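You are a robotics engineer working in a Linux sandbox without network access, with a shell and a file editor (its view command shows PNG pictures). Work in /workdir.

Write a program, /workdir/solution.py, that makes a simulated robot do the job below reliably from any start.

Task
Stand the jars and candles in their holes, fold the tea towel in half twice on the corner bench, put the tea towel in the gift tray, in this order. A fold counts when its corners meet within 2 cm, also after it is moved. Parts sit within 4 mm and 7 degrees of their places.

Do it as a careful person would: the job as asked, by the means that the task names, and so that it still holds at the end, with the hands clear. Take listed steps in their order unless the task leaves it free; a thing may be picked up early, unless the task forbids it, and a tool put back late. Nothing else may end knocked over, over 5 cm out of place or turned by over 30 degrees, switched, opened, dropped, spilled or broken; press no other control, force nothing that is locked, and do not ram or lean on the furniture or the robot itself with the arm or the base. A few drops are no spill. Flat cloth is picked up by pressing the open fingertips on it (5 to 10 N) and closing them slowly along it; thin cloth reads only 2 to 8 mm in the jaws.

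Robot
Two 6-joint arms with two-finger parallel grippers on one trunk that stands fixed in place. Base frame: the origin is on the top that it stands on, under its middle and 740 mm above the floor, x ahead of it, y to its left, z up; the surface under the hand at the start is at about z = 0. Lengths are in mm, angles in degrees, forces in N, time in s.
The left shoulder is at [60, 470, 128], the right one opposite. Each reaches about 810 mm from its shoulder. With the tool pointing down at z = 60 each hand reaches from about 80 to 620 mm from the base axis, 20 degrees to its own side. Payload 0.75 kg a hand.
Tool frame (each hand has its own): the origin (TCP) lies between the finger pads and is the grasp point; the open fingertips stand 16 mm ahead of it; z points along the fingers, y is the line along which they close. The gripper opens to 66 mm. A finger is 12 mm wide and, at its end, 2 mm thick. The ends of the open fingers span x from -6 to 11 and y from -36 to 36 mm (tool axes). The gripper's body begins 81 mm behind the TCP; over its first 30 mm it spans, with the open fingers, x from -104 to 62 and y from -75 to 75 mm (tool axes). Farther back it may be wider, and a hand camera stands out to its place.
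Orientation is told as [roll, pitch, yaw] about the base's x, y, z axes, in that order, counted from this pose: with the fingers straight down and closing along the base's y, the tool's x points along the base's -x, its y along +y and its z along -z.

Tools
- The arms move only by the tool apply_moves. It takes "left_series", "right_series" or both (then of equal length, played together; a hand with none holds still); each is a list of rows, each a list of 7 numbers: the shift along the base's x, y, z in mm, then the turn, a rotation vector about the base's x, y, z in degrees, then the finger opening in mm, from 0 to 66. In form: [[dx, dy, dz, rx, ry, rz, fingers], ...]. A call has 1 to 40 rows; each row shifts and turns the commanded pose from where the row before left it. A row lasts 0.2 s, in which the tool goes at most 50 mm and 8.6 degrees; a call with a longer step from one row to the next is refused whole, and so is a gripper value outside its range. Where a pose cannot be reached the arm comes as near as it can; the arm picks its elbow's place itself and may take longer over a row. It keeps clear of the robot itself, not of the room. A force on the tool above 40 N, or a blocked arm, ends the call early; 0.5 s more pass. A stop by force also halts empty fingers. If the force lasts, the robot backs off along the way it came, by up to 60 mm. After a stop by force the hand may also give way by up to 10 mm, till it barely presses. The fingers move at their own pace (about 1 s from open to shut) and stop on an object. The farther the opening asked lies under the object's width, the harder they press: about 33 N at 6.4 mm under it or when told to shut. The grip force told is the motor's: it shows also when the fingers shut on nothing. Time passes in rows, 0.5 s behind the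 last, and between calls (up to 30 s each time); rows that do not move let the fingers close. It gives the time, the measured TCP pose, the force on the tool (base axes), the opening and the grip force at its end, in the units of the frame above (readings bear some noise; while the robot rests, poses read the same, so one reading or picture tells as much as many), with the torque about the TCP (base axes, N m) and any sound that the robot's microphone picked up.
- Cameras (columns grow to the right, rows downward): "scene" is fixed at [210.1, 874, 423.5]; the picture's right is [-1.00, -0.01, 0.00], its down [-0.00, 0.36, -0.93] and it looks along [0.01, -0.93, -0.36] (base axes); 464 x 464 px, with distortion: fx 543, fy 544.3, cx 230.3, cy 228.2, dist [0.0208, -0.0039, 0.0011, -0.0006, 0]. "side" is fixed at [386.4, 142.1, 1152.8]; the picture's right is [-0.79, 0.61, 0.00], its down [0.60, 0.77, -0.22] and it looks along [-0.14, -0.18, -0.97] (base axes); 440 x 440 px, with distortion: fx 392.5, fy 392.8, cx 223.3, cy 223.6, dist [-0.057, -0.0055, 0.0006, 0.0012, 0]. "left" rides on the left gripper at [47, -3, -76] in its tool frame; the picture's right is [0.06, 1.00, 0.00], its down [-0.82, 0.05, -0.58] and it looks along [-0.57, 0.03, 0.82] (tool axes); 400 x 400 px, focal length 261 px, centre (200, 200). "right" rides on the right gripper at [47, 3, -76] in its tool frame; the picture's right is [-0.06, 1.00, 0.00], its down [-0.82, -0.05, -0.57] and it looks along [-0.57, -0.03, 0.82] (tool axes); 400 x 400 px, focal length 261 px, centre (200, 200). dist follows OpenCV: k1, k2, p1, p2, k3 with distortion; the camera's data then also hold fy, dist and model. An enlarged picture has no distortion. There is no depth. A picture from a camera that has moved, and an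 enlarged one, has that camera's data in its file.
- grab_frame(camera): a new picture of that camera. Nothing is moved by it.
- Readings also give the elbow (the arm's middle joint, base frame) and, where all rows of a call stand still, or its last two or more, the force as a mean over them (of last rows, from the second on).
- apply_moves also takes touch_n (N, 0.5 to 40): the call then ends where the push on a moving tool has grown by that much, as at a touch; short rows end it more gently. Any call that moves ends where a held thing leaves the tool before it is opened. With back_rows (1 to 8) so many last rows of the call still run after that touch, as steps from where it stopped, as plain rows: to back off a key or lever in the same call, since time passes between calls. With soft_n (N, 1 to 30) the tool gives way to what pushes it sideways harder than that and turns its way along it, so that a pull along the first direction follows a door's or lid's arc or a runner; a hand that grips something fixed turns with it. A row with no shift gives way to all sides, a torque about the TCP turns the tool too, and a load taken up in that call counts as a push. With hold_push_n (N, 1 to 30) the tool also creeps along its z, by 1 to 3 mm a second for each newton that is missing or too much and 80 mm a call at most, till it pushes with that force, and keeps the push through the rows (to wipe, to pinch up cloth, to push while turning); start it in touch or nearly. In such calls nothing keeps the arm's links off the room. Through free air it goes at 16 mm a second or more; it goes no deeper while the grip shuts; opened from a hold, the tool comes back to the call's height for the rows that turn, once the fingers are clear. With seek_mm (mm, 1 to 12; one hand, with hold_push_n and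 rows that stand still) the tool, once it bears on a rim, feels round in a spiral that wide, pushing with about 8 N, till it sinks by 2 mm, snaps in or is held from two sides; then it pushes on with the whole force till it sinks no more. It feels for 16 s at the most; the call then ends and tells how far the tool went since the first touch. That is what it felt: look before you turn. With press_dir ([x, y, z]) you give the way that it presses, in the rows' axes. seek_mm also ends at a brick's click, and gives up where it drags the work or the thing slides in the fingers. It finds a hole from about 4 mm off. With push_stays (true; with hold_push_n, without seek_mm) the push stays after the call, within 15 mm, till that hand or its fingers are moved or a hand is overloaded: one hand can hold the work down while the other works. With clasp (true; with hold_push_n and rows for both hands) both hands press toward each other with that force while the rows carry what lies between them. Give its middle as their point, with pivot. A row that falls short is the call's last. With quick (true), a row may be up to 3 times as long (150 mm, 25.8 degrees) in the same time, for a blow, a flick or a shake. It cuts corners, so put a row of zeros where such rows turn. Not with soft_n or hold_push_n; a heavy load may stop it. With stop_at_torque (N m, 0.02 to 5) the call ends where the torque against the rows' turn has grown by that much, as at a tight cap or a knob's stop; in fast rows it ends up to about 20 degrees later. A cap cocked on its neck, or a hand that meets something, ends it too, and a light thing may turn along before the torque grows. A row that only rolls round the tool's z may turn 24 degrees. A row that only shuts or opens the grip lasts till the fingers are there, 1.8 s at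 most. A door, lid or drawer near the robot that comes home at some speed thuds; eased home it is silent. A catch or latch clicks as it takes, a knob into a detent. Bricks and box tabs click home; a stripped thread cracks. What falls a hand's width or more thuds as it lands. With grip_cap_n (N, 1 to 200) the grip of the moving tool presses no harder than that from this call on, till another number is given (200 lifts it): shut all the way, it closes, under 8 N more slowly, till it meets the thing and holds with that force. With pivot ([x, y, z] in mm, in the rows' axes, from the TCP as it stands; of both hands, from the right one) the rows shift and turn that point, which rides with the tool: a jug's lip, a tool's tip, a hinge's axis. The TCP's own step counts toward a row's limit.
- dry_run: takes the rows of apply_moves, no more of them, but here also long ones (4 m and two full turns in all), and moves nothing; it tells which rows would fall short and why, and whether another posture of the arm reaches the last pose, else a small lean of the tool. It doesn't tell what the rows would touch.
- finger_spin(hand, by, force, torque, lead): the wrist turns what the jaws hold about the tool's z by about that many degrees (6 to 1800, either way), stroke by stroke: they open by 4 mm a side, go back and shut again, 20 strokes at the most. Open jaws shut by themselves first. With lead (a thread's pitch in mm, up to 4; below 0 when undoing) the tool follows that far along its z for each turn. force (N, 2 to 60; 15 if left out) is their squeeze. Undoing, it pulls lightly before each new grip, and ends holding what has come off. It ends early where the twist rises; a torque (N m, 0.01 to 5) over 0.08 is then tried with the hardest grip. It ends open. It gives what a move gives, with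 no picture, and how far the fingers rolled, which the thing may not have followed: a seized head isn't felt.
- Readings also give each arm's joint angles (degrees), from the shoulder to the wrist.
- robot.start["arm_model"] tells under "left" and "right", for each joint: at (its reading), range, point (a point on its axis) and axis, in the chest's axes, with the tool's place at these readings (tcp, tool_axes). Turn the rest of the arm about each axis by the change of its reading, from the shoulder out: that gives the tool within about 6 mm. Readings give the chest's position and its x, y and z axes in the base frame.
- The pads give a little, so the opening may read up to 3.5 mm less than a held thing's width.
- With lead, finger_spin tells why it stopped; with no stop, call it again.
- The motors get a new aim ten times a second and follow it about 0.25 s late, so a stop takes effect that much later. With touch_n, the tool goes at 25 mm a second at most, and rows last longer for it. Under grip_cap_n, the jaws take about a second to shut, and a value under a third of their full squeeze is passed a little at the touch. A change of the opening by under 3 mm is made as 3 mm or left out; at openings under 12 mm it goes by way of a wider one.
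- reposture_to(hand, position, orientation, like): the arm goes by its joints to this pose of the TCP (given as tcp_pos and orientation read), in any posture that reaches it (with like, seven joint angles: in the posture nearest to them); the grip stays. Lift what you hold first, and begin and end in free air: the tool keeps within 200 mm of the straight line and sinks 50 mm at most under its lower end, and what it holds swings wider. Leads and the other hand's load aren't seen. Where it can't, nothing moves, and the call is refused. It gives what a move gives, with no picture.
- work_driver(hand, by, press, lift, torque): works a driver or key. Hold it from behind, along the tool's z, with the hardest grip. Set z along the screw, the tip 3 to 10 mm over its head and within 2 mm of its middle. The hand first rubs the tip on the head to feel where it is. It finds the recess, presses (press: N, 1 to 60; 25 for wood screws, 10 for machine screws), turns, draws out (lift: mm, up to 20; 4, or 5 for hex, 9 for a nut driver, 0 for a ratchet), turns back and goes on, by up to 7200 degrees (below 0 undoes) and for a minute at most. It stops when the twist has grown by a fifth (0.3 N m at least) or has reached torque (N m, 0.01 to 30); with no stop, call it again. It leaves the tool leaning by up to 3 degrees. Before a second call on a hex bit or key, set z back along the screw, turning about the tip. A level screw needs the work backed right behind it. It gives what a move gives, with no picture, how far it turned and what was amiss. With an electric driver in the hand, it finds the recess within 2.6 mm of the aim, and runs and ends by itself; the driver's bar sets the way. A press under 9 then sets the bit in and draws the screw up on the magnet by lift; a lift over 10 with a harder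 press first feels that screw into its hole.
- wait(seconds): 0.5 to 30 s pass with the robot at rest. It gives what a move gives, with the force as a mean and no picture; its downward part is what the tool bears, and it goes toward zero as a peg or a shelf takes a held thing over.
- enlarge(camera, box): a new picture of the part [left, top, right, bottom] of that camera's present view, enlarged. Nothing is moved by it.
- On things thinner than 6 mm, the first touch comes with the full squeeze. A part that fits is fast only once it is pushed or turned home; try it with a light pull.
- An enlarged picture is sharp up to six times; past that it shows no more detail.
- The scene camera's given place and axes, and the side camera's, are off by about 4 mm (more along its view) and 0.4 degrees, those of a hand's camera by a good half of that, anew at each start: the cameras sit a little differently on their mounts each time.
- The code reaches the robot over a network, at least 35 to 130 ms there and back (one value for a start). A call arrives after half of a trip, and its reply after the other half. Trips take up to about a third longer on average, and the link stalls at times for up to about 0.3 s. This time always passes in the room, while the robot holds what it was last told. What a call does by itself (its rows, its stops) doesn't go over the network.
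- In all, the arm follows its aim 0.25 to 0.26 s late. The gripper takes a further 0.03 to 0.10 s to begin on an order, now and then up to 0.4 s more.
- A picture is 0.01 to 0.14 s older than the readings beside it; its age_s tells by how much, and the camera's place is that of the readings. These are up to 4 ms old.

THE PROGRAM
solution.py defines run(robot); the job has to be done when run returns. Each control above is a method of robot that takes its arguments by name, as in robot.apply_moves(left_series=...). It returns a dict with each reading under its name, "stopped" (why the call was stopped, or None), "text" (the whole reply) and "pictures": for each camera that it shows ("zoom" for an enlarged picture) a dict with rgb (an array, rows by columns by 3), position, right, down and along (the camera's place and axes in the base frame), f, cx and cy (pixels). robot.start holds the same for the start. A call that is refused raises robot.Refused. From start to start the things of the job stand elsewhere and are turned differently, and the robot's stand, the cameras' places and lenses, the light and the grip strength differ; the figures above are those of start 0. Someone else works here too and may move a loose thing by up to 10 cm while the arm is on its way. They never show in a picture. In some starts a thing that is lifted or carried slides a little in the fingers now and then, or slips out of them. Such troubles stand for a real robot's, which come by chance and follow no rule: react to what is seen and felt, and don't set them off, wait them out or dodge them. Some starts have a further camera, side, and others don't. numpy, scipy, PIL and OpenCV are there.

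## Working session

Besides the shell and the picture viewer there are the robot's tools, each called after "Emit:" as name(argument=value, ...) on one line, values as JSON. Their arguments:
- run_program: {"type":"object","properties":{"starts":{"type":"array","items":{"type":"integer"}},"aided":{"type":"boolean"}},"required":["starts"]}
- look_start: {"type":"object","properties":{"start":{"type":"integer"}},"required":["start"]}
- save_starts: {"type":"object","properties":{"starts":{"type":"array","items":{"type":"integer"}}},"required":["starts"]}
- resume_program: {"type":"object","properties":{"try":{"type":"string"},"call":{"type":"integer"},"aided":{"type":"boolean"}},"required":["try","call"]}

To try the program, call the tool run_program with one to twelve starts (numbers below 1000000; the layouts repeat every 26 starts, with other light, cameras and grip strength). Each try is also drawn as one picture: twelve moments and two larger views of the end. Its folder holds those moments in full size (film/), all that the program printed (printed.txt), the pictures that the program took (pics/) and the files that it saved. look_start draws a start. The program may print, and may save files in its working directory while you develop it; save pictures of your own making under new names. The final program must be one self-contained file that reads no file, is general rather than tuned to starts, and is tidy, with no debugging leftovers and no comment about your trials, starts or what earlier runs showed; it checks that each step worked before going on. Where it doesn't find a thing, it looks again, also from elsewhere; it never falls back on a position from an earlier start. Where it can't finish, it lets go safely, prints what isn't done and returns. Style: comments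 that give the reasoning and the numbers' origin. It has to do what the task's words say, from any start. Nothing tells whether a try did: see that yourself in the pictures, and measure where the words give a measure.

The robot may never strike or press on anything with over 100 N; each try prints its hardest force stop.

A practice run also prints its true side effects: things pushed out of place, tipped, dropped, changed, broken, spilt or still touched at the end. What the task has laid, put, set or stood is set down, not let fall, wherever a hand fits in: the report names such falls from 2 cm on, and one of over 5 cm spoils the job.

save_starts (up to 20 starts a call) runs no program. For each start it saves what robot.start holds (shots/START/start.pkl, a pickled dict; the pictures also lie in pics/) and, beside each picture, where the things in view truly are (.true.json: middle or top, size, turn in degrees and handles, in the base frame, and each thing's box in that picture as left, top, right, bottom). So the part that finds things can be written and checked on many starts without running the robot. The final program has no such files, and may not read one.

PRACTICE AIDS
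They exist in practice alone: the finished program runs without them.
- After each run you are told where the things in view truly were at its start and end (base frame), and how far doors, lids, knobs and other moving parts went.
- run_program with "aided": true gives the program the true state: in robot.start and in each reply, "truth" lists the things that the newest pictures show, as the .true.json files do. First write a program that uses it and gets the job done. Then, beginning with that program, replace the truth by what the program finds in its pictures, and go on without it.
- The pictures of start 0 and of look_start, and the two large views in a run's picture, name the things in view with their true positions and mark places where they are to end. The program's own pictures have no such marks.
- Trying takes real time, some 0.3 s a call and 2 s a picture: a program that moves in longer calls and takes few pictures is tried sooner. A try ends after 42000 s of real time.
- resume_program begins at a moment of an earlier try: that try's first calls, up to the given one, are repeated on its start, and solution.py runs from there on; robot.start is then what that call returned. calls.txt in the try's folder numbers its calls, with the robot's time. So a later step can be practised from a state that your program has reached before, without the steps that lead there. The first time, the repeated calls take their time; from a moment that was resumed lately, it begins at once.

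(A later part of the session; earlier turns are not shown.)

```bash
cd /workdir && ls && wc -l src/*.py exp/*.py dev/*.py
```

```text
dev
exp
pics
runs
shots
solution.py
src
start0
viz
  124 src/10_core.py
   39 src/15_bias.py
  132 src/20_motion.py
  199 src/30_picture.py
  175 src/40_tray.py
  118 src/45_eyes.py
   19 exp/common.py
   11 exp/e1.py
  787 dev/_all.py
    8 dev/build.py
   43 dev/devlib.py
   25 dev/kin.py
   14 dev/mont.py
   15 dev/off.py
   10 dev/summ.py
   19 dev/t1.py
   24 dev/t2.py
   25 dev/t3.py
   14 dev/t4.py
   23 dev/t5.py
   13 dev/t6.py
   13 dev/tile.py
   24 dev/tips.py
   61 dev/trayfit0.py
   13 dev/traygeo.py
   80 dev/xlib.py
 2028 total
```

```bash
cd /workdir && cat src/10_core.py src/15_bias.py src/20_motion.py
```

```text
import numpy as np
import cv2
from scipy import ndimage
from scipy.optimize import least_squares, linear_sum_assignment
from scipy.spatial.transform import Rotation

# All lengths are in mm, all angles in degrees, all places in the base frame.

LEFT, RIGHT = "left", "right"
HANDS = (LEFT, RIGHT)
SIDE = {LEFT: 1, RIGHT: -1}
OTHER = {LEFT: RIGHT, RIGHT: LEFT}
UP = np.array([0.0, 0.0, 1.0])


class Trouble(Exception):
    """A step did not work, and trying it again did not help."""


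# ---------------------------------------------------------------- geometry

def vec(*parts):
    return np.hstack(parts).astype(float)


def norm(v):
    return float(np.linalg.norm(v))


def unit(v):
    return np.asarray(v, float) / max(norm(v), 1e-9)


def wrap(angle):
    return (angle + 180.0) % 360.0 - 180.0


def heading(v):
    return float(np.degrees(np.arctan2(v[1], v[0])))


def toward(angle):
    return np.array([np.cos(np.radians(angle)), np.sin(np.radians(angle)), 0.0])


def turn(rotvec):
    return cv2.Rodrigues(np.radians(np.asarray(rotvec, float)))[0]


def rotvec(matrix):
    return Rotation.from_matrix(matrix).as_rotvec(degrees=True)


def turn_y(angle):
    return turn([0, angle, 0])


def turn_z(angle):
    return turn([0, 0, angle])


FINGERS_DOWN = np.diag([-1.0, 1.0, -1.0])


def tool_axes(yaw, lean=0.0):
    """Tool axes with the hand camera facing `yaw` and the fingers leaning that way by `lean`.

    The lean is about the closing line, so both fingertips stay at one height."""
    return turn_z(yaw) @ turn_y(-lean) @ FINGERS_DOWN


def tilt_and_yaw(axes):
    """Splits tool axes into a tilt (level rotation vector) that follows a turn about z."""
    z = axes[:, 2]
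    axis = np.cross(-UP, z)
    tilt = unit(axis) * np.degrees(np.arctan2(norm(axis), -z[2]))
    return tilt, heading(-(turn(-tilt) @ axes)[:, 0])


# ---------------------------------------------------------------- arm kinematics

# From robot.start["arm_model"]: the elbow lies 300 mm along and 60 mm ahead of the upper arm,
# the wrist's middle 300 mm beyond it and the TCP 200 mm beyond that.
SHOULDER = {hand: vec(60, 470 * SIDE[hand], 128) for hand in HANDS}
UPPER_ARM, FOREARM, HAND_LENGTH = vec(60, 0, 300), 300.0, 200.0
FINGERTIP = 16.0
# The joints' ranges with a margin. The shoulder leans back by 28 degrees at most, which keeps
# the elbow off the wall and the cabinet; the wrist stays off its singular straight posture.
JOINT_LOW = vec(-40, -28, 19, -110, 12, -168)
JOINT_HIGH = vec(115, 67, 160, 110, 122, 168)
# How far friction leaves each joint behind its command, fitted to resting readings.
JOINT_PLAY = vec(0.12, 0.62, 0.30, 0.10, 0.15, 0.15)


def links(hand, q):
    """The axes of each link, and the places of elbow, wrist and TCP, at joint angles q."""
    s = -SIDE[hand]
    frames = [turn_z(s * q[0])]
    for step in (turn_y(q[1]), turn_y(q[2]), turn_z(s * q[3]), turn_y(q[4]), turn_z(s * q[5])):
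        frames.append(frames[-1] @ step)
    elbow = SHOULDER[hand] + frames[1] @ UPPER_ARM
    wrist = elbow + FOREARM * frames[2][:, 2]
    return frames, elbow, wrist, wrist + HAND_LENGTH * frames[5][:, 2]


def joints(hand, place, axes):
    """Joint angles (elbow up) for a TCP pose; beyond reach, those of the stretched arm."""
    s = -SIDE[hand]
    w = place - HAND_LENGTH * axes[:, 2] - SHOULDER[hand]
    upper = norm(UPPER_ARM)
    bend = np.arccos(np.clip((w @ w - upper ** 2 - FOREARM ** 2) / (2 * upper * FOREARM), -1, 1))
    rise = np.arctan2(np.hypot(w[0], w[1]), w[2]) - np.arctan2(
        FOREARM * np.sin(bend), upper + FOREARM * np.cos(bend))
    q1 = np.degrees(rise - np.arctan2(UPPER_ARM[0], UPPER_ARM[2]))
    pitch = np.degrees(rise + bend)
    m = (turn_z(heading(w)) @ turn_y(pitch)).T @ axes
    return vec(s * heading(w), q1, pitch - q1, s * heading(m[:, 2]),
               np.degrees(np.arccos(np.clip(m[2, 2], -1, 1))), s * heading((-m[2, 0], m[2, 1])))


def joint_margin(hand, place, axes):
    """Degrees left to the nearest end of a joint's range; below 0 if out of reach."""
    q = joints(hand, place, axes)
    return float(min((q - JOINT_LOW).min(), (JOINT_HIGH - q).min()))


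# ---------------------------------------------------------------- the arms' hidden errors

def cross_matrix(v):
    return np.cross(np.eye(3), v)


class PoseBias:
    """The difference between where an arm reads its hand and where the hand truly is.

    Each link, and the arm's foot, may sit a little turned and shifted. That gives 63 terms:
    21 that turn the hand, 21 that shift it and 21 that shift it through the links' levers."""

    SPREAD = vec([1.1] * 21, [1.8] * 21, [0.3] * 21)

    def __init__(self, hand):
        self.hand = hand
        self.terms = np.zeros(len(self.SPREAD))

    def effect(self, place, axes):
        """The matrix that takes the terms to the hand's turn and shift at this pose."""
        frames, elbow, wrist, tcp = links(self.hand, joints(self.hand, place, axes))
        frames = [np.eye(3)] + frames
        pivots = [SHOULDER[self.hand]] * 3 + [elbow] + [wrist] * 3
        levers = [np.radians(cross_matrix(pivot - tcp)) @ frame for pivot, frame in zip(pivots, frames)]
        none = np.zeros((3, 21))
        return np.block([[np.hstack(frames), none, none], [none, np.hstack(frames), np.hstack(levers)]])

    def true_pose(self, place, axes):
        error = self.effect(place, axes) @ self.terms
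        return place + error[3:], turn(error[:3]) @ axes

    def read_pose(self, place, axes):
        pose = place, axes
        for _ in range(2):
            error = self.effect(*pose) @ self.terms
            pose = place - error[3:], turn(-error[:3]) @ axes
        return pose


# ---------------------------------------------------------------- moving

ROW_TIME, ROW_TURN, MAX_ROWS = 0.2, 6.3, 40


class Arm:
    """One arm: its last reading, and the friction's play as it was left."""

    def __init__(self, hand):
        self.hand = hand
        self.play = np.zeros(6)
        self.asked_opening = None
        self.bias = PoseBias(hand)

    def read(self, reply):
        get = lambda name: reply[f"{self.hand}_{name}"]
        self.read_place = vec(get("tcp_pos"))
        self.read_axes = Rotation.from_euler("xyz", get("orientation"), degrees=True).as_matrix() @ FINGERS_DOWN
        self.force = vec(get("wrist_force"))
        self.opening = get("opening")
        self.grip = get("grasp_force")
        if self.asked_opening is None:
            self.asked_opening = 0.0 if self.grip > 5 else min(self.opening, 66.0)

    @property
    def pose(self):
        return self.bias.true_pose(self.read_place, self.read_axes)

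    @property
    def place(self):
        return self.pose[0]

    @property
    def axes(self):
        return self.pose[1]

    def unwound(self, place, axes):
        """Tilt and yaw, the yaw counted from the arm's own direction so that the wrist never wraps."""
        tilt, yaw = tilt_and_yaw(axes)
        ahead = heading(place - HAND_LENGTH * axes[:, 2] - SHOULDER[self.hand])
        return vec(place, tilt, ahead + wrap(yaw - ahead))

    def rows(self, poses, openings):
        """Rows that take the arm through `poses` (as read), with the friction's play allowed for."""
        def commanded(q):
            frames, _, _, tcp = links(self.hand, q + self.play)
            return tcp, frames[5]

        q = joints(self.hand, self.read_place, self.read_axes)
        place, axes = commanded(q)
        rows = []
        for pose, opening in zip(poses, openings):
            next_q = joints(self.hand, *pose)
            self.play = np.clip(self.play + 4 * (next_q - q), -JOINT_PLAY, JOINT_PLAY)
            next_place, next_axes = commanded(next_q)
            rows.append(vec(next_place - place, rotvec(next_axes @ axes.T), opening).tolist())
            q, place, axes = next_q, next_place, next_axes
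        return rows


class Body:
    """Moves the two arms along straight lines between true poses."""

    def __init__(self, robot):
        self.robot = robot
        self.arm = {hand: Arm(hand) for hand in HANDS}
        self.take(robot.start)

    def take(self, reply):
        for arm in self.arm.values():
            arm.read(reply)
        return reply

    def apply(self, series, **options):
        """Plays rows for one hand or both; gives why they were stopped, or None."""
        count = len(next(iter(series.values())))
        for first in range(0, count, MAX_ROWS):
            part = {f"{hand}_series": rows[first:first + MAX_ROWS] for hand, rows in series.items()}
            self.reply = self.take(self.robot.apply_moves(**part, **options))
            for hand, rows in series.items():
                self.arm[hand].asked_opening = rows[first:first + MAX_ROWS][-1][6]
            if self.reply["stopped"]:
                for hand in series:
                    self.arm[hand].play[:] = 0
                return self.reply["stopped"]
        return None

    def follow(self, paths, speed=170.0, opening=None, rest=0, **options):
        """Takes each hand in `paths` through its list of (place, axes), the hands in step."""
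        knots = {}
        for hand, path in paths.items():
            arm = self.arm[hand]
            poses = [(arm.read_place, arm.read_axes)] + [arm.bias.read_pose(*pose) for pose in path]
            knots[hand] = np.array([arm.unwound(*pose) for pose in poses])
        legs = [np.diff(k, axis=0) for k in knots.values()]
        length = np.max([np.maximum(
            np.linalg.norm(leg[:, :3], axis=1) / (speed * ROW_TIME),
            (np.linalg.norm(leg[:, 3:6], axis=1) + abs(leg[:, 6])) / ROW_TURN) for leg in legs], axis=0)
        times = vec(0, np.cumsum(np.maximum(length, 1e-3)))
        ticks = np.linspace(0, times[-1], int(np.ceil(times[-1])) + 1)[1:]
        series = {}
        for hand, k in knots.items():
            arm = self.arm[hand]
            steps = np.array([np.interp(ticks, times, column) for column in k.T]).T
            poses = [(s[:3], turn(s[3:6]) @ tool_axes(s[6])) for s in steps]
            asked = arm.asked_opening if opening is None else opening
            series[hand] = arm.rows(poses, [asked] * len(poses)) + [[0] * 6 + [asked]] * rest
        return self.apply(series, **options)

    def move(self, hand, place, axes=None, **options):
        axes = self.arm[hand].axes if axes is None else axes
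        return self.follow({hand: [(vec(place), axes)]}, **options)

    def settle(self, goals, tolerance=2.0, tries=3, **options):
        """Moves to the poses in `goals` and takes up what the soft joints leave over."""
        for _ in range(tries):
            stopped = self.follow({hand: [pose] for hand, pose in goals.items()}, rest=1, **options)
            goals = {hand: pose for hand, pose in goals.items()
                     if norm(self.arm[hand].place - pose[0]) > tolerance}
            if stopped or not goals:
                return stopped
        return None

    def shift(self, shifts, rows=1, **options):
        """Shifts the command as it stands, as is needed while a hand bears on something."""
        return self.apply({hand: [vec(vec(by) / rows, 0, 0, 0, self.arm[hand].asked_opening).tolist()] * rows
                           for hand, by in shifts.items()}, **options)

    def fingers(self, hands, openings, **options):
        return self.apply({hand: [[0] * 6 + [float(o)] for o in openings] for hand in hands}, **options)
```

```bash
cd /workdir && cat src/30_picture.py src/40_tray.py
```

```text
# ---------------------------------------------------------------- pictures

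def blur(image, sigma):
    return cv2.GaussianBlur(image.astype(np.float32), (0, 0), sigma)


def sample(image, pixels, outside=0.0):
    """The image's values at the (column, row) pairs in `pixels`."""
    shape = pixels.shape[:-1]
    flat = np.nan_to_num(pixels.reshape(-1, 2), nan=-9.0)
    return ndimage.map_coordinates(image, flat.T[::-1], order=1, cval=outside, output=float).reshape(shape)


def disc(radius):
    return cv2.getStructuringElement(cv2.MORPH_ELLIPSE, (2 * int(radius) + 1,) * 2)


def grow(mask, radius):
    return cv2.dilate(mask.astype(np.uint8), disc(radius)) > 0


def shrink(mask, radius):
    return cv2.erode(mask.astype(np.uint8), disc(radius)) > 0


class Lens:
    """A pinhole camera; the columns of `axes` are its right, down and along."""

    def __init__(self, place, axes, focal, centre):
        self.place, self.axes, self.focal, self.centre = place, axes, focal, centre

    def moved(self, change):
        """This camera turned about itself by change[:3] and shifted by change[3:]."""
        return Lens(self.place + change[3:], turn(change[:3]) @ self.axes, self.focal, self.centre)

    def pixels(self, points):
        seen = (points - self.place) @ self.axes
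        depth = np.where(seen[..., 2:] > 1, seen[..., 2:], np.nan)
        return self.focal * seen[..., :2] / depth + self.centre

    def rays(self, pixels):
        flat = (np.asarray(pixels, float) - self.centre) / self.focal
        return np.concatenate([flat, np.ones_like(flat[..., :1])], -1) @ self.axes.T

    def on_level(self, pixels, height):
        """Where the pixels' rays meet the level plane at that height."""
        rays = self.rays(pixels)
        return self.place + rays * (height - self.place[2]) / np.minimum(rays[..., 2:], -1e-6)


class Plan:
    """A level grid over part of the bench: x runs along its columns, y along its rows."""

    def __init__(self, low, high, step):
        self.low, self.step = vec(low[:2]), step
        self.xy = np.dstack(np.meshgrid(np.arange(low[0], high[0], step), np.arange(low[1], high[1], step)))
        self.shape = self.xy.shape[:2]

    def points(self, height):
        return np.dstack([self.xy, np.full(self.shape, float(height))])

    def draw(self, lens, image, height):
        """A picture's channel as it would look from above if all lay at that height."""
        at = np.nan_to_num(lens.pixels(self.points(height)), nan=-9.0).astype(np.float32)
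        return cv2.remap(image.astype(np.float32), at[..., 0], at[..., 1], cv2.INTER_LINEAR)

    def cell(self, points):
        return (np.asarray(points)[..., :2] - self.low) / self.step

    def place(self, cells):
        return np.asarray(cells) * self.step + self.low


# One finger's outline as the hand camera sees it, in tool axes, with the jaws shut; measured
# in pictures: its flank, its end and its inner edge. The hull encloses all of it that shows.
FINGER_OUTLINE = np.array([[11.7, 4.0, 4.0], [8.8, 0.2, 16.0], [-1.4, 0.2, 16.0], [-9.0, 2.4, -4.0]])
FINGER_HULL = np.array([[10, -0.5, 17], [-2.5, -0.5, 17], [10, 3, 17], [-33, 7, -62], [22, 4, -30],
                        [23, 25, -30], [-33, 36, -62]], float)


class Picture:
    """A hand camera's picture with its true pose and its colours told apart.

    Colours are logarithms of channel ratios, counted from the bench's own tint, so that they
    depend neither on shade nor on the camera's colour cast. Measured this way, `warmth` (red to
    blue) is -0.1 on the towel's white, 0 on the bench, 0.2 on the board and 0.7 on the tray;
    `yellow` (green to blue, less red to green) is 0 on all these, 0.5 on wax, over 0.7 on
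    lids and below -0.5 on red."""

    def __init__(self, hand, rgb, lens, tool, opening, tint=None):
        self.hand, self.lens, self.tool = hand, lens, tool
        self.rgb = rgb.astype(np.float32)
        self.free = ~self.fingers(opening)
        log = np.log(blur(self.rgb, 0.9) + 3)
        ratios = np.dstack([log[..., 0] - log[..., 1], log[..., 1] - log[..., 2]])
        self.tint = self.bench_tint(ratios) if tint is None else tint
        red, green = np.moveaxis(ratios - self.tint, -1, 0).astype(np.float32)
        self.warmth, self.yellow, self.redness = red + green, green - red, red
        self.light = blur(self.rgb[..., :2].mean(2), 0.6)

    def fingers(self, opening):
        place, axes = self.tool
        mask = np.zeros(self.rgb.shape[:2], np.uint8)
        for side in (1, -1):
            corners = (FINGER_HULL + [0, opening / 2, 0]) * [1, side, 1]
            pixels = self.lens.pixels(corners @ axes.T + place)
            cv2.fillConvexPoly(mask, cv2.convexHull(np.round(pixels).astype(np.int32)), 1)
        return mask > 0

    def bench_tint(self, ratios):
        """The commonest pale, warm tint among the pixels that fall on the bench."""
        rows, columns = np.indices(self.free.shape)
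        spots = self.lens.on_level(np.dstack([columns, rows]), 0)
        use = self.free & (self.rgb.min(2) > 45) & (abs(spots[..., 0] - 280) < 300) & (abs(spots[..., 1]) < 560)
        counts, reds, greens = np.histogram2d(*ratios[use].T, bins=110, range=[[-0.2, 0.24], [-0.1, 0.34]])
        peak = np.unravel_index(blur(counts, 4).argmax(), counts.shape)
        return vec(reds[peak[0]], greens[peak[1]]) + 0.002

    @property
    def wood(self):
        return self.free & (self.warmth > 0.38) & (abs(self.yellow - 0.04) < 0.2) & (self.light > 12)

    @property
    def bench(self):
        return self.free & (abs(self.warmth - 0.02) < 0.07) & (abs(self.yellow) < 0.1) & (self.light > 35)

    @property
    def woodiness(self):
        """Linear in the pixel's mix, so that it places edges truly: 0 on the bench, however shaded."""
        return blur(self.rgb[..., 0] - self.rgb[..., 2] * np.exp(self.tint.sum()), 0.6)


def find_edges(image, pixels, normals, span, floor):
    """Along each normal, the offset within `span` pixels where the image rises most steeply."""
    offsets = np.arange(-span, span + 0.01, 0.25)
    line = pixels[:, None] + offsets[:, None] * normals[:, None]
    rise = (sample(image, line + 0.8 * normals[:, None], np.nan)
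            - sample(image, line - 0.8 * normals[:, None], np.nan))
    best = np.nan_to_num(rise, nan=-1e9).argmax(1)
    steepest = rise[np.arange(len(best)), best]
    return offsets[best], (steepest > floor) & (best > 0) & (best < len(offsets) - 1) & ~np.isnan(rise).any(1)


def fit_edges(outline, measure, start, spread, spans):
    """Fits a model's parameters so that its outline lies on the picture's edges.

    outline(x) gives the outline's pixels and those of points just beside them, along the
    outline and across it; measure(pixels, normals, span) gives offsets and their validity;
    `spread` is how far each parameter may be expected from `start`.
    Gives the parameters, their information matrix and which points lie on an edge."""
    x = vec(start)
    for span in spans:
        pixels, along, across = outline(x)
        normals = (along - pixels)[:, ::-1] * [1, -1]
        normals /= np.linalg.norm(normals, axis=1, keepdims=True) + 1e-9
        normals *= np.sign(((across - pixels) * normals).sum(1))[:, None]
        offsets, valid = measure(pixels, normals, span)
        edges = (pixels + offsets[:, None] * normals)[valid]

        def misfit(x):
            return np.nan_to_num(((outline(x)[0][valid] - edges) * normals[valid]).sum(1))

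        scale = max(0.5, span / 5)
        for _ in range(4):
            error = misfit(x)
            slopes = np.array([misfit(x + d) - error for d in np.diag(np.full(len(x), 1e-2))]).T / 1e-2
            weighted = slopes.T / (scale ** 2 + error ** 2)
            information = weighted @ slopes
            prior = np.diag(1 / vec(spread) ** 2)
            x = x - np.linalg.solve(information + prior, weighted @ error + prior @ (x - start))
    valid[valid] = abs(misfit(x)) < 1.0
    return x, information, valid


def camera_offset(picture):
    """How far the camera sits from its told place on the hand (tool axes), from the open fingers."""
    place, axes = picture.tool
    points, along, across = [], [], []
    for side in (1, -1):
        corners = (FINGER_OUTLINE + [0, 33, 0]) * [1, side, 1]
        for a, b, outward in zip(corners, corners[1:], ([0, 0, 1], [0, -side, 0], [0, -side, 0])):
            for share in np.linspace(0.15, 0.85, 12):
                points.append(a + share * (b - a))
                along.append(unit(b - a))
                across.append(outward)
    points, along, across = (np.array(v) @ axes.T for v in (points, along, across))
    points = points + place

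    def outline(offset):
        lens = picture.lens.moved(vec(0, 0, 0, axes @ offset))
        return lens.pixels(points), lens.pixels(points + along), lens.pixels(points + across)

    # The fingers are dark and without colour: all else is brighter in at least one channel.
    bright = np.minimum(blur(picture.rgb.max(2), 0.6), 130)
    offset, _, on_edge = fit_edges(outline, lambda *at: find_edges(bright, *at, floor=8),
                                   np.zeros(3), [3, 3, 3], (16, 10, 5, 3))
    return offset, on_edge.mean()


# ---------------------------------------------------------------- the gift tray

# Measured in pictures, in the tray's own frame: x across it, y toward the holes.
TRAY_HALF, TRAY_TOP, TRAY_FLOOR = vec(128, 155), 24.0, 6.0
BAY_MIDDLE, BAY_HALF = vec(0, -57), vec(120, 90)
JAR, CANDLE = "jar", "candle"
HOLE_RADIUS = {JAR: 19.5, CANDLE: 11.5}
HOLES = [(kind, vec(x, y)) for kind, y in ((JAR, 122), (CANDLE, 62)) for x in (-75, 0, 75)]


def box_sides(middle, half, count):
    """Points along a rectangle's sides and the outward normal at each."""
    points, normals = [], []
    for normal in ((1, 0), (0, 1), (-1, 0), (0, -1)):
        for share in np.linspace(-0.95, 0.95, count):
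            points.append(middle + half * (vec(normal) + share * vec(normal[::-1])))
            normals.append(normal)
    return np.array(points), np.array(normals, float)


def circle(count):
    angles = np.linspace(0, 2 * np.pi, count, endpoint=False)
    return np.stack([np.cos(angles), np.sin(angles)], 1)


def raised(points, height):
    points = np.asarray(points, float)
    return np.concatenate([points[..., :2], np.broadcast_to(height, points.shape[:-1])[..., None]], -1)


class Tray:
    """The tray's pose on the bench: x, y and yaw."""

    def __init__(self, pose):
        self.pose = vec(pose)

    def to_base(self, points, height):
        return raised(points, height) @ turn_z(self.pose[2]).T + vec(self.pose[:2], 0)

    def to_own(self, points):
        return ((raised(points, 0) - vec(self.pose[:2], 0)) @ turn_z(self.pose[2]))[..., :2]

    def distance(self, points):
        """Level distance from the tray's outline; below 0 inside."""
        return box_distance(self.to_own(points), TRAY_HALF)


def box_distance(points, half):
    beyond = abs(points) - half
    return np.linalg.norm(np.maximum(beyond, 0), axis=-1) + np.minimum(beyond.max(-1), 0)


def search_tray(picture):
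    """Rough tray poses, best first: its outline must hold the wood, and its holes be dark."""
    plan = Plan((-80, -860), (800, 300), 4.0)
    wood = plan.draw(picture.lens, picture.wood, TRAY_TOP)
    bench = plan.draw(picture.lens, picture.bench, TRAY_TOP)
    if wood.sum() * plan.step ** 2 < 12000:
        return []
    light = plan.draw(picture.lens, np.log(picture.light + 5), TRAY_TOP)
    usual = blur(light * wood, 7) / (blur(wood, 7) + 1e-3)
    dark = blur(np.clip(usual - light, -0.1, 0.5) * (wood > 0.9), 1.0)
    reach = 56
    pattern = Plan((-reach * plan.step,) * 2, ((reach + 1) * plan.step,) * 2, plan.step)
    found = []
    for yaw in range(0, 360, 4):
        own = Tray((0, 0, yaw)).to_own(pattern.xy)
        rim = box_distance(own, TRAY_HALF)
        bay = box_distance(own - BAY_MIDDLE, BAY_HALF)
        holes = np.min([np.linalg.norm(own - at, axis=2) - HOLE_RADIUS[kind] for kind, at in HOLES], axis=0)
        shaded = 1.0 * (holes < 0) + 0.5 * ((bay < 0) & (bay > -12)) - 0.25 * ((holes > 3) & (bay > 3) & (rim < 0))
        score = sum(cv2.matchTemplate(image, weight.astype(np.float32), cv2.TM_CCORR)
                    for image, weight in ((wood - bench, rim < 0), (dark, 12 * shaded)))
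        _, best, _, cell = cv2.minMaxLoc(score)
        found.append((best, vec(plan.place(vec(cell) + reach), yaw)))
    found.sort(key=lambda entry: -entry[0])
    distinct = []
    for _, pose in found:
        if all(abs(wrap(pose[2] - other[2])) > 40 for other in distinct):
            distinct.append(pose)
    return distinct[:4]


def fit_tray(picture, tray, spread, spans, start=np.zeros(6)):
    """The camera's turn and shift that lay the tray's outline and holes on the picture's edges.

    Gives that change, its information matrix, the number of points that lie on an edge, and
    their share of those that are in view."""
    ring = circle(24)
    inner = [box_sides(BAY_MIDDLE, BAY_HALF, 20)] + [(at + HOLE_RADIUS[kind] * ring, ring) for kind, at in HOLES]
    outer, outward = box_sides(0, TRAY_HALF, 24)
    # Where the camera faces a side of the tray, the outline against the bench is its foot.
    facing = ((tray.to_own(picture.lens.place) - outer) * outward).sum(1) > 0
    own = np.vstack([outer] + [points for points, _ in inner])
    normals = np.vstack([-outward] + [normals for _, normals in inner])
    is_outer = np.arange(len(own)) < len(outer)
    heights = np.full(len(own), TRAY_TOP)
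    heights[:len(outer)][facing] = 0
    points = [tray.to_base(own + step, heights) for step in (0, normals[:, ::-1] * [1, -1], normals)]
    wood, woodiness = picture.wood, picture.woodiness
    red = blur(picture.rgb[..., 0], 0.6)
    plain = grow(wood, 1) | grow(picture.free & (abs(picture.warmth - 0.1) < 0.15), 2) & picture.free
    in_view = np.zeros(len(own), bool)

    def outline(change):
        lens = picture.lens.moved(change)
        return [lens.pixels(p) for p in points]

    def measure(pixels, across, span):
        offsets, valid = find_edges(red, pixels, across, span, 5)
        offsets[is_outer], valid[is_outer] = find_edges(woodiness, pixels[is_outer], across[is_outer], span, 10)
        before, behind = (pixels + (offsets + step)[:, None] * across for step in (-3, 3))
        clear = (sample(wood, behind) > 0.9) & (np.where(is_outer, sample(plain, before), sample(wood, before)) > 0.9)
        in_view[:] = (sample(wood | picture.bench, pixels - 3 * across) > 0.9) & (
            sample(wood | picture.bench, pixels + 3 * across) > 0.9)
        return offsets, valid & clear

    change, information, on_edge = fit_edges(outline, measure, start, spread, spans)
    return change, information, int(on_edge.sum()), (on_edge & in_view).sum() / max(in_view.sum(), 1)


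class Survey:
    """A Kalman filter over both arms' hidden errors and the tray's pose, fed by views of the tray."""

    # What the model of the arms leaves unexplained in one view: degrees, then mm.
    VIEW_NOISE = np.diag(vec([0.15] * 3, [0.6] * 3) ** 2)

    def __init__(self, body):
        self.bias = {hand: body.arm[hand].bias for hand in HANDS}
        self.tray = None
        self.covariance = np.diag(vec(PoseBias.SPREAD, PoseBias.SPREAD, 0, 0, 0) ** 2)

    def loosen_tray(self, shift, yaw):
        self.covariance[-3:, -3:] += np.diag(vec(shift, shift, yaw) ** 2)

    def restart_tray(self, pose):
        self.tray = Tray(pose)
        self.covariance[-3:], self.covariance[:, -3:] = 0, 0
        self.loosen_tray(60, 20)

    def slopes(self, picture):
        """How the camera's pose, taken relative to the tray, follows the filter's state."""
        size = len(PoseBias.SPREAD)
        effect = self.bias[picture.hand].effect(*picture.read_pose)
        effect[3:] += np.radians(cross_matrix(picture.tool[0] - picture.lens.place)) @ effect[:3]
        slopes = np.zeros((6, len(self.covariance)))
        first = HANDS.index(picture.hand) * size
        slopes[:, first:first + size] = effect
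        slopes[3:5, -3:-1] = -np.eye(2)
        slopes[:, -1] = -vec(UP, np.radians(np.cross(UP, picture.lens.place - vec(self.tray.pose[:2], 0))))
        return slopes

    def doubt(self, picture):
        slopes = self.slopes(picture)
        return slopes @ self.covariance @ slopes.T + self.VIEW_NOISE

    def surprise(self, picture, change, information):
        return float(change @ np.linalg.solve(self.doubt(picture) + self.noise(information), change))

    @staticmethod
    def noise(information):
        # Neighbouring edge points err together, so they are worth less than their number.
        return np.linalg.inv(information / 3 + np.diag(1 / vec([8] * 3, [80] * 3) ** 2))

    def learn(self, picture, change, information):
        slopes = self.slopes(picture)
        gain = self.covariance @ slopes.T @ np.linalg.inv(self.doubt(picture) + self.noise(information))
        self.covariance -= gain @ slopes @ self.covariance
        self.covariance = (self.covariance + self.covariance.T) / 2
        step = gain @ change
        for hand, terms in zip(HANDS, np.split(step[:-3], 2)):
            self.bias[hand].terms += terms
        self.tray.pose += step[-3:]
```

```bash
cd /workdir && cat src/45_eyes.py dev/devlib.py dev/off.py dev/build.py exp/common.py exp/e1.py
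```

```text
# ---------------------------------------------------------------- the hand cameras

class Eyes:
    """Takes the hand cameras' pictures, and keeps the tray and the arms' errors up to date by them."""

    def __init__(self, body):
        self.body, self.robot = body, body.robot
        self.survey = Survey(body)
        self.mount, self.offset, self.tint = {}, {}, {}
        for hand in HANDS:
            arm, shot = body.arm[hand], self.robot.start["pictures"][hand]
            told = self.told_lens(shot)
            self.mount[hand] = (arm.read_axes.T @ (told.place - arm.read_place), arm.read_axes.T @ told.axes)
            self.offset[hand], self.tint[hand] = np.zeros(3), None
            self.measure_mount(self.picture(hand, shot))

    @property
    def tray(self):
        return self.survey.tray

    @staticmethod
    def told_lens(shot):
        axes = Rotation.from_matrix(np.array([shot["right"], shot["down"], shot["along"]]).T).as_matrix()
        return Lens(vec(shot["position"]), axes, shot["f"], vec(shot["cx"], shot["cy"]))

    def measure_mount(self, picture):
        offset, share = camera_offset(picture)
        if share > 0.7:
            self.offset[picture.hand] += offset
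        return share > 0.7

    def poses(self, hand, told):
        """From a camera's told pose: the hand's pose as read and as it is, and the true camera."""
        mount_place, mount_axes = self.mount[hand]
        read_axes = told.axes @ mount_axes.T
        read_pose = told.place - read_axes @ mount_place, read_axes
        place, axes = self.body.arm[hand].bias.true_pose(*read_pose)
        lens = Lens(place + axes @ (mount_place + self.offset[hand]), axes @ mount_axes, told.focal, told.centre)
        return read_pose, (place, axes), lens

    def picture(self, hand, shot):
        told = self.told_lens(shot)
        read_pose, tool, lens = self.poses(hand, told)
        picture = Picture(hand, shot["rgb"], lens, tool, self.body.arm[hand].opening, self.tint[hand])
        picture.told, picture.read_pose = told, read_pose
        return picture

    def refresh(self, picture):
        picture.read_pose, picture.tool, picture.lens = self.poses(picture.hand, picture.told)

    def look(self, hand, points=None, margin=0.0):
        """A new picture; with `points`, enlarged to hold them and `margin` mm around them."""
        if points is not None:
            place, axes = self.body.arm[hand].pose
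            mount_place, mount_axes = self.mount[hand]
            shot = self.robot.start["pictures"][hand]
            size = shot["rgb"].shape[0]
            lens = Lens(place + axes @ (mount_place + self.offset[hand]), axes @ mount_axes,
                        shot["f"], vec(shot["cx"], shot["cy"]))
            around = np.reshape(points, (-1, 1, 3)) + margin * raised(circle(8), 0)
            pixels = np.clip(np.nan_to_num(lens.pixels(around.reshape(-1, 3))), 0, size)
            low, high = pixels.min(0), pixels.max(0)
            side = int(np.clip((high - low).max(), size / 5, size))
            left, top = np.clip((low + high - side) / 2, 0, size - side).astype(int).tolist()
            if side < 0.9 * size:
                reply = self.robot.enlarge(camera=hand, box=[left, top, left + side, top + side])
                return self.picture(hand, reply["pictures"]["zoom"])
        return self.picture(hand, self.robot.grab_frame(camera=hand)["pictures"][hand])

    def track_tray(self, picture, least=60):
        """Learns from a picture that shows the tray where it is expected; says whether it did."""
        spread = np.sqrt(np.diag(self.survey.doubt(picture)))
        far = norm(picture.lens.place - vec(self.tray.pose[:2], 0))
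        off = picture.lens.focal * (np.radians(spread[:3].max()) + spread[3:].max() / far)
        start = np.zeros(6) if off < 6 else self.aim_at_tray(picture, self.tray)
        change, information, count, share = fit_tray(
            picture, self.tray, 3 * spread + [1, 1, 1, 5, 5, 5], (9, 6, 4, 2.5), start)
        if count < least or share < 0.62 or self.survey.surprise(picture, change, information) > 40:
            return False
        self.survey.learn(picture, change, information)
        self.refresh(picture)
        return True

    @staticmethod
    def aim_at_tray(picture, tray):
        """The camera's turn that best lays the tray's outline over the wood in the picture."""
        own = Plan(-TRAY_HALF + 4, TRAY_HALF, 10.0).xy.reshape(-1, 2)
        points = tray.to_base(own, TRAY_TOP)
        rim, outward = box_sides(0, TRAY_HALF, 20)
        around = tray.to_base(rim + 14 * outward, TRAY_TOP / 2)
        wood = blur(1.0 * picture.wood - picture.bench, 1.5)

        def score(turned):
            lens = picture.lens.moved(vec(picture.lens.axes @ turned, 0, 0, 0))
            return sample(wood, lens.pixels(points)).sum() - 2 * sample(wood, lens.pixels(around)).sum()

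        best = np.zeros(3)
        for step, count in ((2.0, 4), (0.7, 2)):
            steps = step * np.arange(-count, count + 1)
            best = max((best + (a, b, c) for a in steps for b in steps for c in (-1.5 * step, 0, 1.5 * step)), key=score)
        return vec(picture.lens.axes @ best, 0, 0, 0)

    def find_tray(self, picture):
        """Looks for the tray anywhere in the picture; says whether it was found."""
        fits = []
        for pose in search_tray(picture):
            _, _, count, share = fit = fit_tray(picture, Tray(pose), [3, 3, 3, 25, 25, 12], (12, 9, 6, 4, 2.5))
            if count > 90 and share > 0.68:
                fits.append((count * share ** 2, pose, fit))
        if not fits:
            return False
        _, pose, (change, information, _, _) = max(fits, key=lambda entry: entry[0])
        self.survey.restart_tray(pose)
        self.survey.learn(picture, change, information)
        self.refresh(picture)
        return True
# development wrapper: logs calls, truth and pictures
import pickle, json, cv2, numpy as np, time, os
np.set_printoptions(precision=1,suppress=True,linewidth=200)
class Spy:
    def __init__(s,robot,savepics=False):
        s._r=robot; s.start=robot.start; s.Refused=robot.Refused; s.truth=robot.start.get('truth'); s.n=0; s.np=0
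        s.f=open('log.txt','w',buffering=1); s.clock=robot.start.get('clock',0); s.last=robot.start; s.savepics=savepics; s.tag=''
    def log(s,*a): print(*a,file=s.f)
    def __getattr__(s,name):
        fn=getattr(s._r,name)
        def call(**kw):
            s.n+=1
            try: r=fn(**kw)
            except s.Refused as e:
                s.log(f'#{s.n} {name} REFUSED {e}'); raise
            s.truth=r.get('truth',s.truth)
            if 'clock' in r:
                s.clock=r['clock']; s.last=r
                o={k:(len(v) if k.endswith('series') else v) for k,v in kw.items()}
                hs=[h for h in('left','right') if h+'_series' in kw] or ['left','right']
                s.log(f'#{s.n} t={s.clock} {name[:5]}',' '.join(f'{k[:6]}={v}' for k,v in o.items()),' | '.join(f"{h[0]} {r[h+'_tcp_pos']} {r[h+'_orientation']} F{r[h+'_wrist_force']} o{r[h+'_opening']} g{r[h+'_grasp_force']}" for h in hs))
                extra=[l for l in r['text'].split('\n') if not l.startswith(('clock','left_','right_','chest','left joints','right joints'))]
                if extra: s.log('   TEXT',extra)
            if r.get('pictures'):
                s.np+=1; p=list(r['pictures'].values())[0]
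                s.log(f'#{s.n} pic {s.np} {kw} {s.tag}')
                pickle.dump(dict(pic={k:v for k,v in p.items() if k!='rgb'},kw=kw,tag=s.tag,call=s.n,last={k:v for k,v in s.last.items() if k not in('pictures','text','truth','arm_model')},truth=s.truth),open(f'p{s.np:03d}.pkl','wb'))
                cv2.imwrite(f'p{s.np:03d}.png',p['rgb'][:,:,::-1])
            return r
        return call
    def thing(s,name): return [t for t in s.truth if t['name']==name]
    def corners(s): return np.array(s.thing('tea towel')[0]['own_corners'])
    def towel(s,msg=''):
        t=s.thing('tea towel')[0]; m=f"   towel {msg} {[[int(v) for v in c] for c in t['own_corners']]} open {t['lies_open']} top {t['top_z']} "+str({k:v for k,v in t.items() if k not in('name','own_corners','lies_open','top_z','corners','box','centre')} or '')
        s.log(m); print(m); return t
    def zoomat(s,cam,p,half):
        c=s.start['pictures'].get(cam) if cam in('scene','side') else None
        if c is None:
            c=s.grab_frame(camera=cam)['pictures'][cam]
            if cam in ('scene','side'): s.start['pictures'][cam]=c
        q=np.array([c['right'],c['down'],c['along']])@(np.array(p)-c['position']); u=c['f']*q[:2]/q[2]+[c['cx'],c['cy']]; r=c['f']*half/q[2]
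        W=c['rgb'].shape[0]; r=min(r,W/2-1); u=np.clip(u,r,W-r)
        return s.enlarge(camera=cam,box=[int(v) for v in(u[0]-r,u[1]-r,u[0]+r,u[1]+r)])
import sys,pickle,glob,json; sys.path.insert(0,'/workdir/dev')
import numpy as np
_src=''.join(open(p).read() for p in sorted(glob.glob('/workdir/src/*.py')))
exec(compile(_src,'/workdir/dev/_all.py','exec')); open('/workdir/dev/_all.py','w').write(_src)
np.set_printoptions(precision=2,suppress=True,linewidth=200)
def ori2R(o): return Rotation.from_euler('xyz',o,degrees=True).as_matrix()@FINGERS_DOWN
def rawpic(h,p,last,rgb=None,tint=None):
    ax=Rotation.from_matrix(np.array([p['right'],p['down'],p['along']]).T).as_matrix()
    return Picture(h,p['rgb'] if rgb is None else rgb,Lens(vec(p['position']),ax,p['f'],vec(p['cx'],p['cy'])),(vec(last[h+'_tcp_pos']),ori2R(last[h+'_orientation'])),last[h+'_opening'],tint)
def shot(s): return pickle.load(open(f'/workdir/shots/{s}/start.pkl','rb'))
def truth(s): return json.load(open(f'/workdir/shots/{s}/pics/000_scene.true.json'))['things']
class FakeRobot:
    def __init__(s,start): s.start=start
def mkeyes(st):
    b=Body(FakeRobot(shot(st%26) if isinstance(st,int) else st)); return b,Eyes(b)
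import sys,glob
# build.py [exp.py]: concatenates src parts (+ an experiment / the dev wrapper) into solution.py
parts=sorted(glob.glob('/workdir/src/*.py'))
txt=''.join(open(p).read() for p in parts)
for a in sys.argv[1:]:
    txt+="\n\nimport sys; sys.path.insert(0,'/workdir/dev')\nfrom devlib import *\n"+open(a).read()
open('/workdir/solution.py','w').write(txt)
compile(txt,'solution.py','exec')
def best_grip(hand,p,close_dir,z=16):
    best=None
    for sgn in(90,-90):
        for lean in range(-40,41,5):
            yaw=close_dir+sgn; A=tool_axes(yaw,lean); q=vec(p[:2],0)-16*A[:,2]
            m=min(joint_margin(hand,q,A),joint_margin(hand,q+60*UP,A))
            sc=min(m,6)*10-abs(lean)-abs(joints(hand,q,A)[5])*.05
            if best is None or sc>best[0]: best=(sc,A,m)
    return best[1]
def xpinch(b,S,goals,op=50,push=8,steps=16,hover=60):
    # goals: hand -> (point on the bench, axes)
    hs=list(goals)
    b.follow({h:[(vec(p[:2],hover+60)-16*A[:,2],A),(vec(p[:2],hover)-16*A[:,2],A)] for h,(p,A) in goals.items()},opening=op)
    b.settle({h:(vec(p[:2],0)-A[:,2]*(16+12),A) for h,(p,A) in goals.items()},speed=100)
    for h in hs:
        b.fingers([h],[op]*6,hold_push_n=push)
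        b.fingers([h],list(np.linspace(op,0,steps+1)[1:])+[0]*2,hold_push_n=push)
        a=b.arm[h]; print('pinch',h,a.place+16*a.axes[:,2],a.opening,a.grip)
    b.shift({h:(0,0,30) for h in hs},rows=2)
def run(robot):
    S=Spy(robot); b=Body(S); L,R=b.arm[LEFT],b.arm[RIGHT]
    c=S.corners()[3]; p=c+27*toward(-105)
    b.move(RIGHT,[330,-150,150],tool_axes(20,0))
    xpinch(b,S,{RIGHT:(p,tool_axes(-15,0) if 0 else tool_axes(75,15))},op=44)
    S.towel(); S.zoomat('scene',p,100); S.grab_frame(camera='right')
    b.follow({LEFT:[(vec(150,110,200),tool_axes(-20,0)),(vec(330,90,300),tool_axes(-10,40))],RIGHT:[(vec(320,0,200),tool_axes(45,20)),(vec(330,-90,300),tool_axes(10,40))]},rest=3); S.towel('hang'); S.grab_frame(camera='scene')
    for i in range(9):
        b.shift({LEFT:(0,5,0),RIGHT:(0,-5,0)},rows=2); S.towel('%.0f %s %s %s %s'%(norm(L.place-R.place),L.force,R.force,L.opening,R.opening))
        if L.force[1]<-14 : break
    S.grab_frame(camera='scene'); S.grab_frame(camera='side')
```

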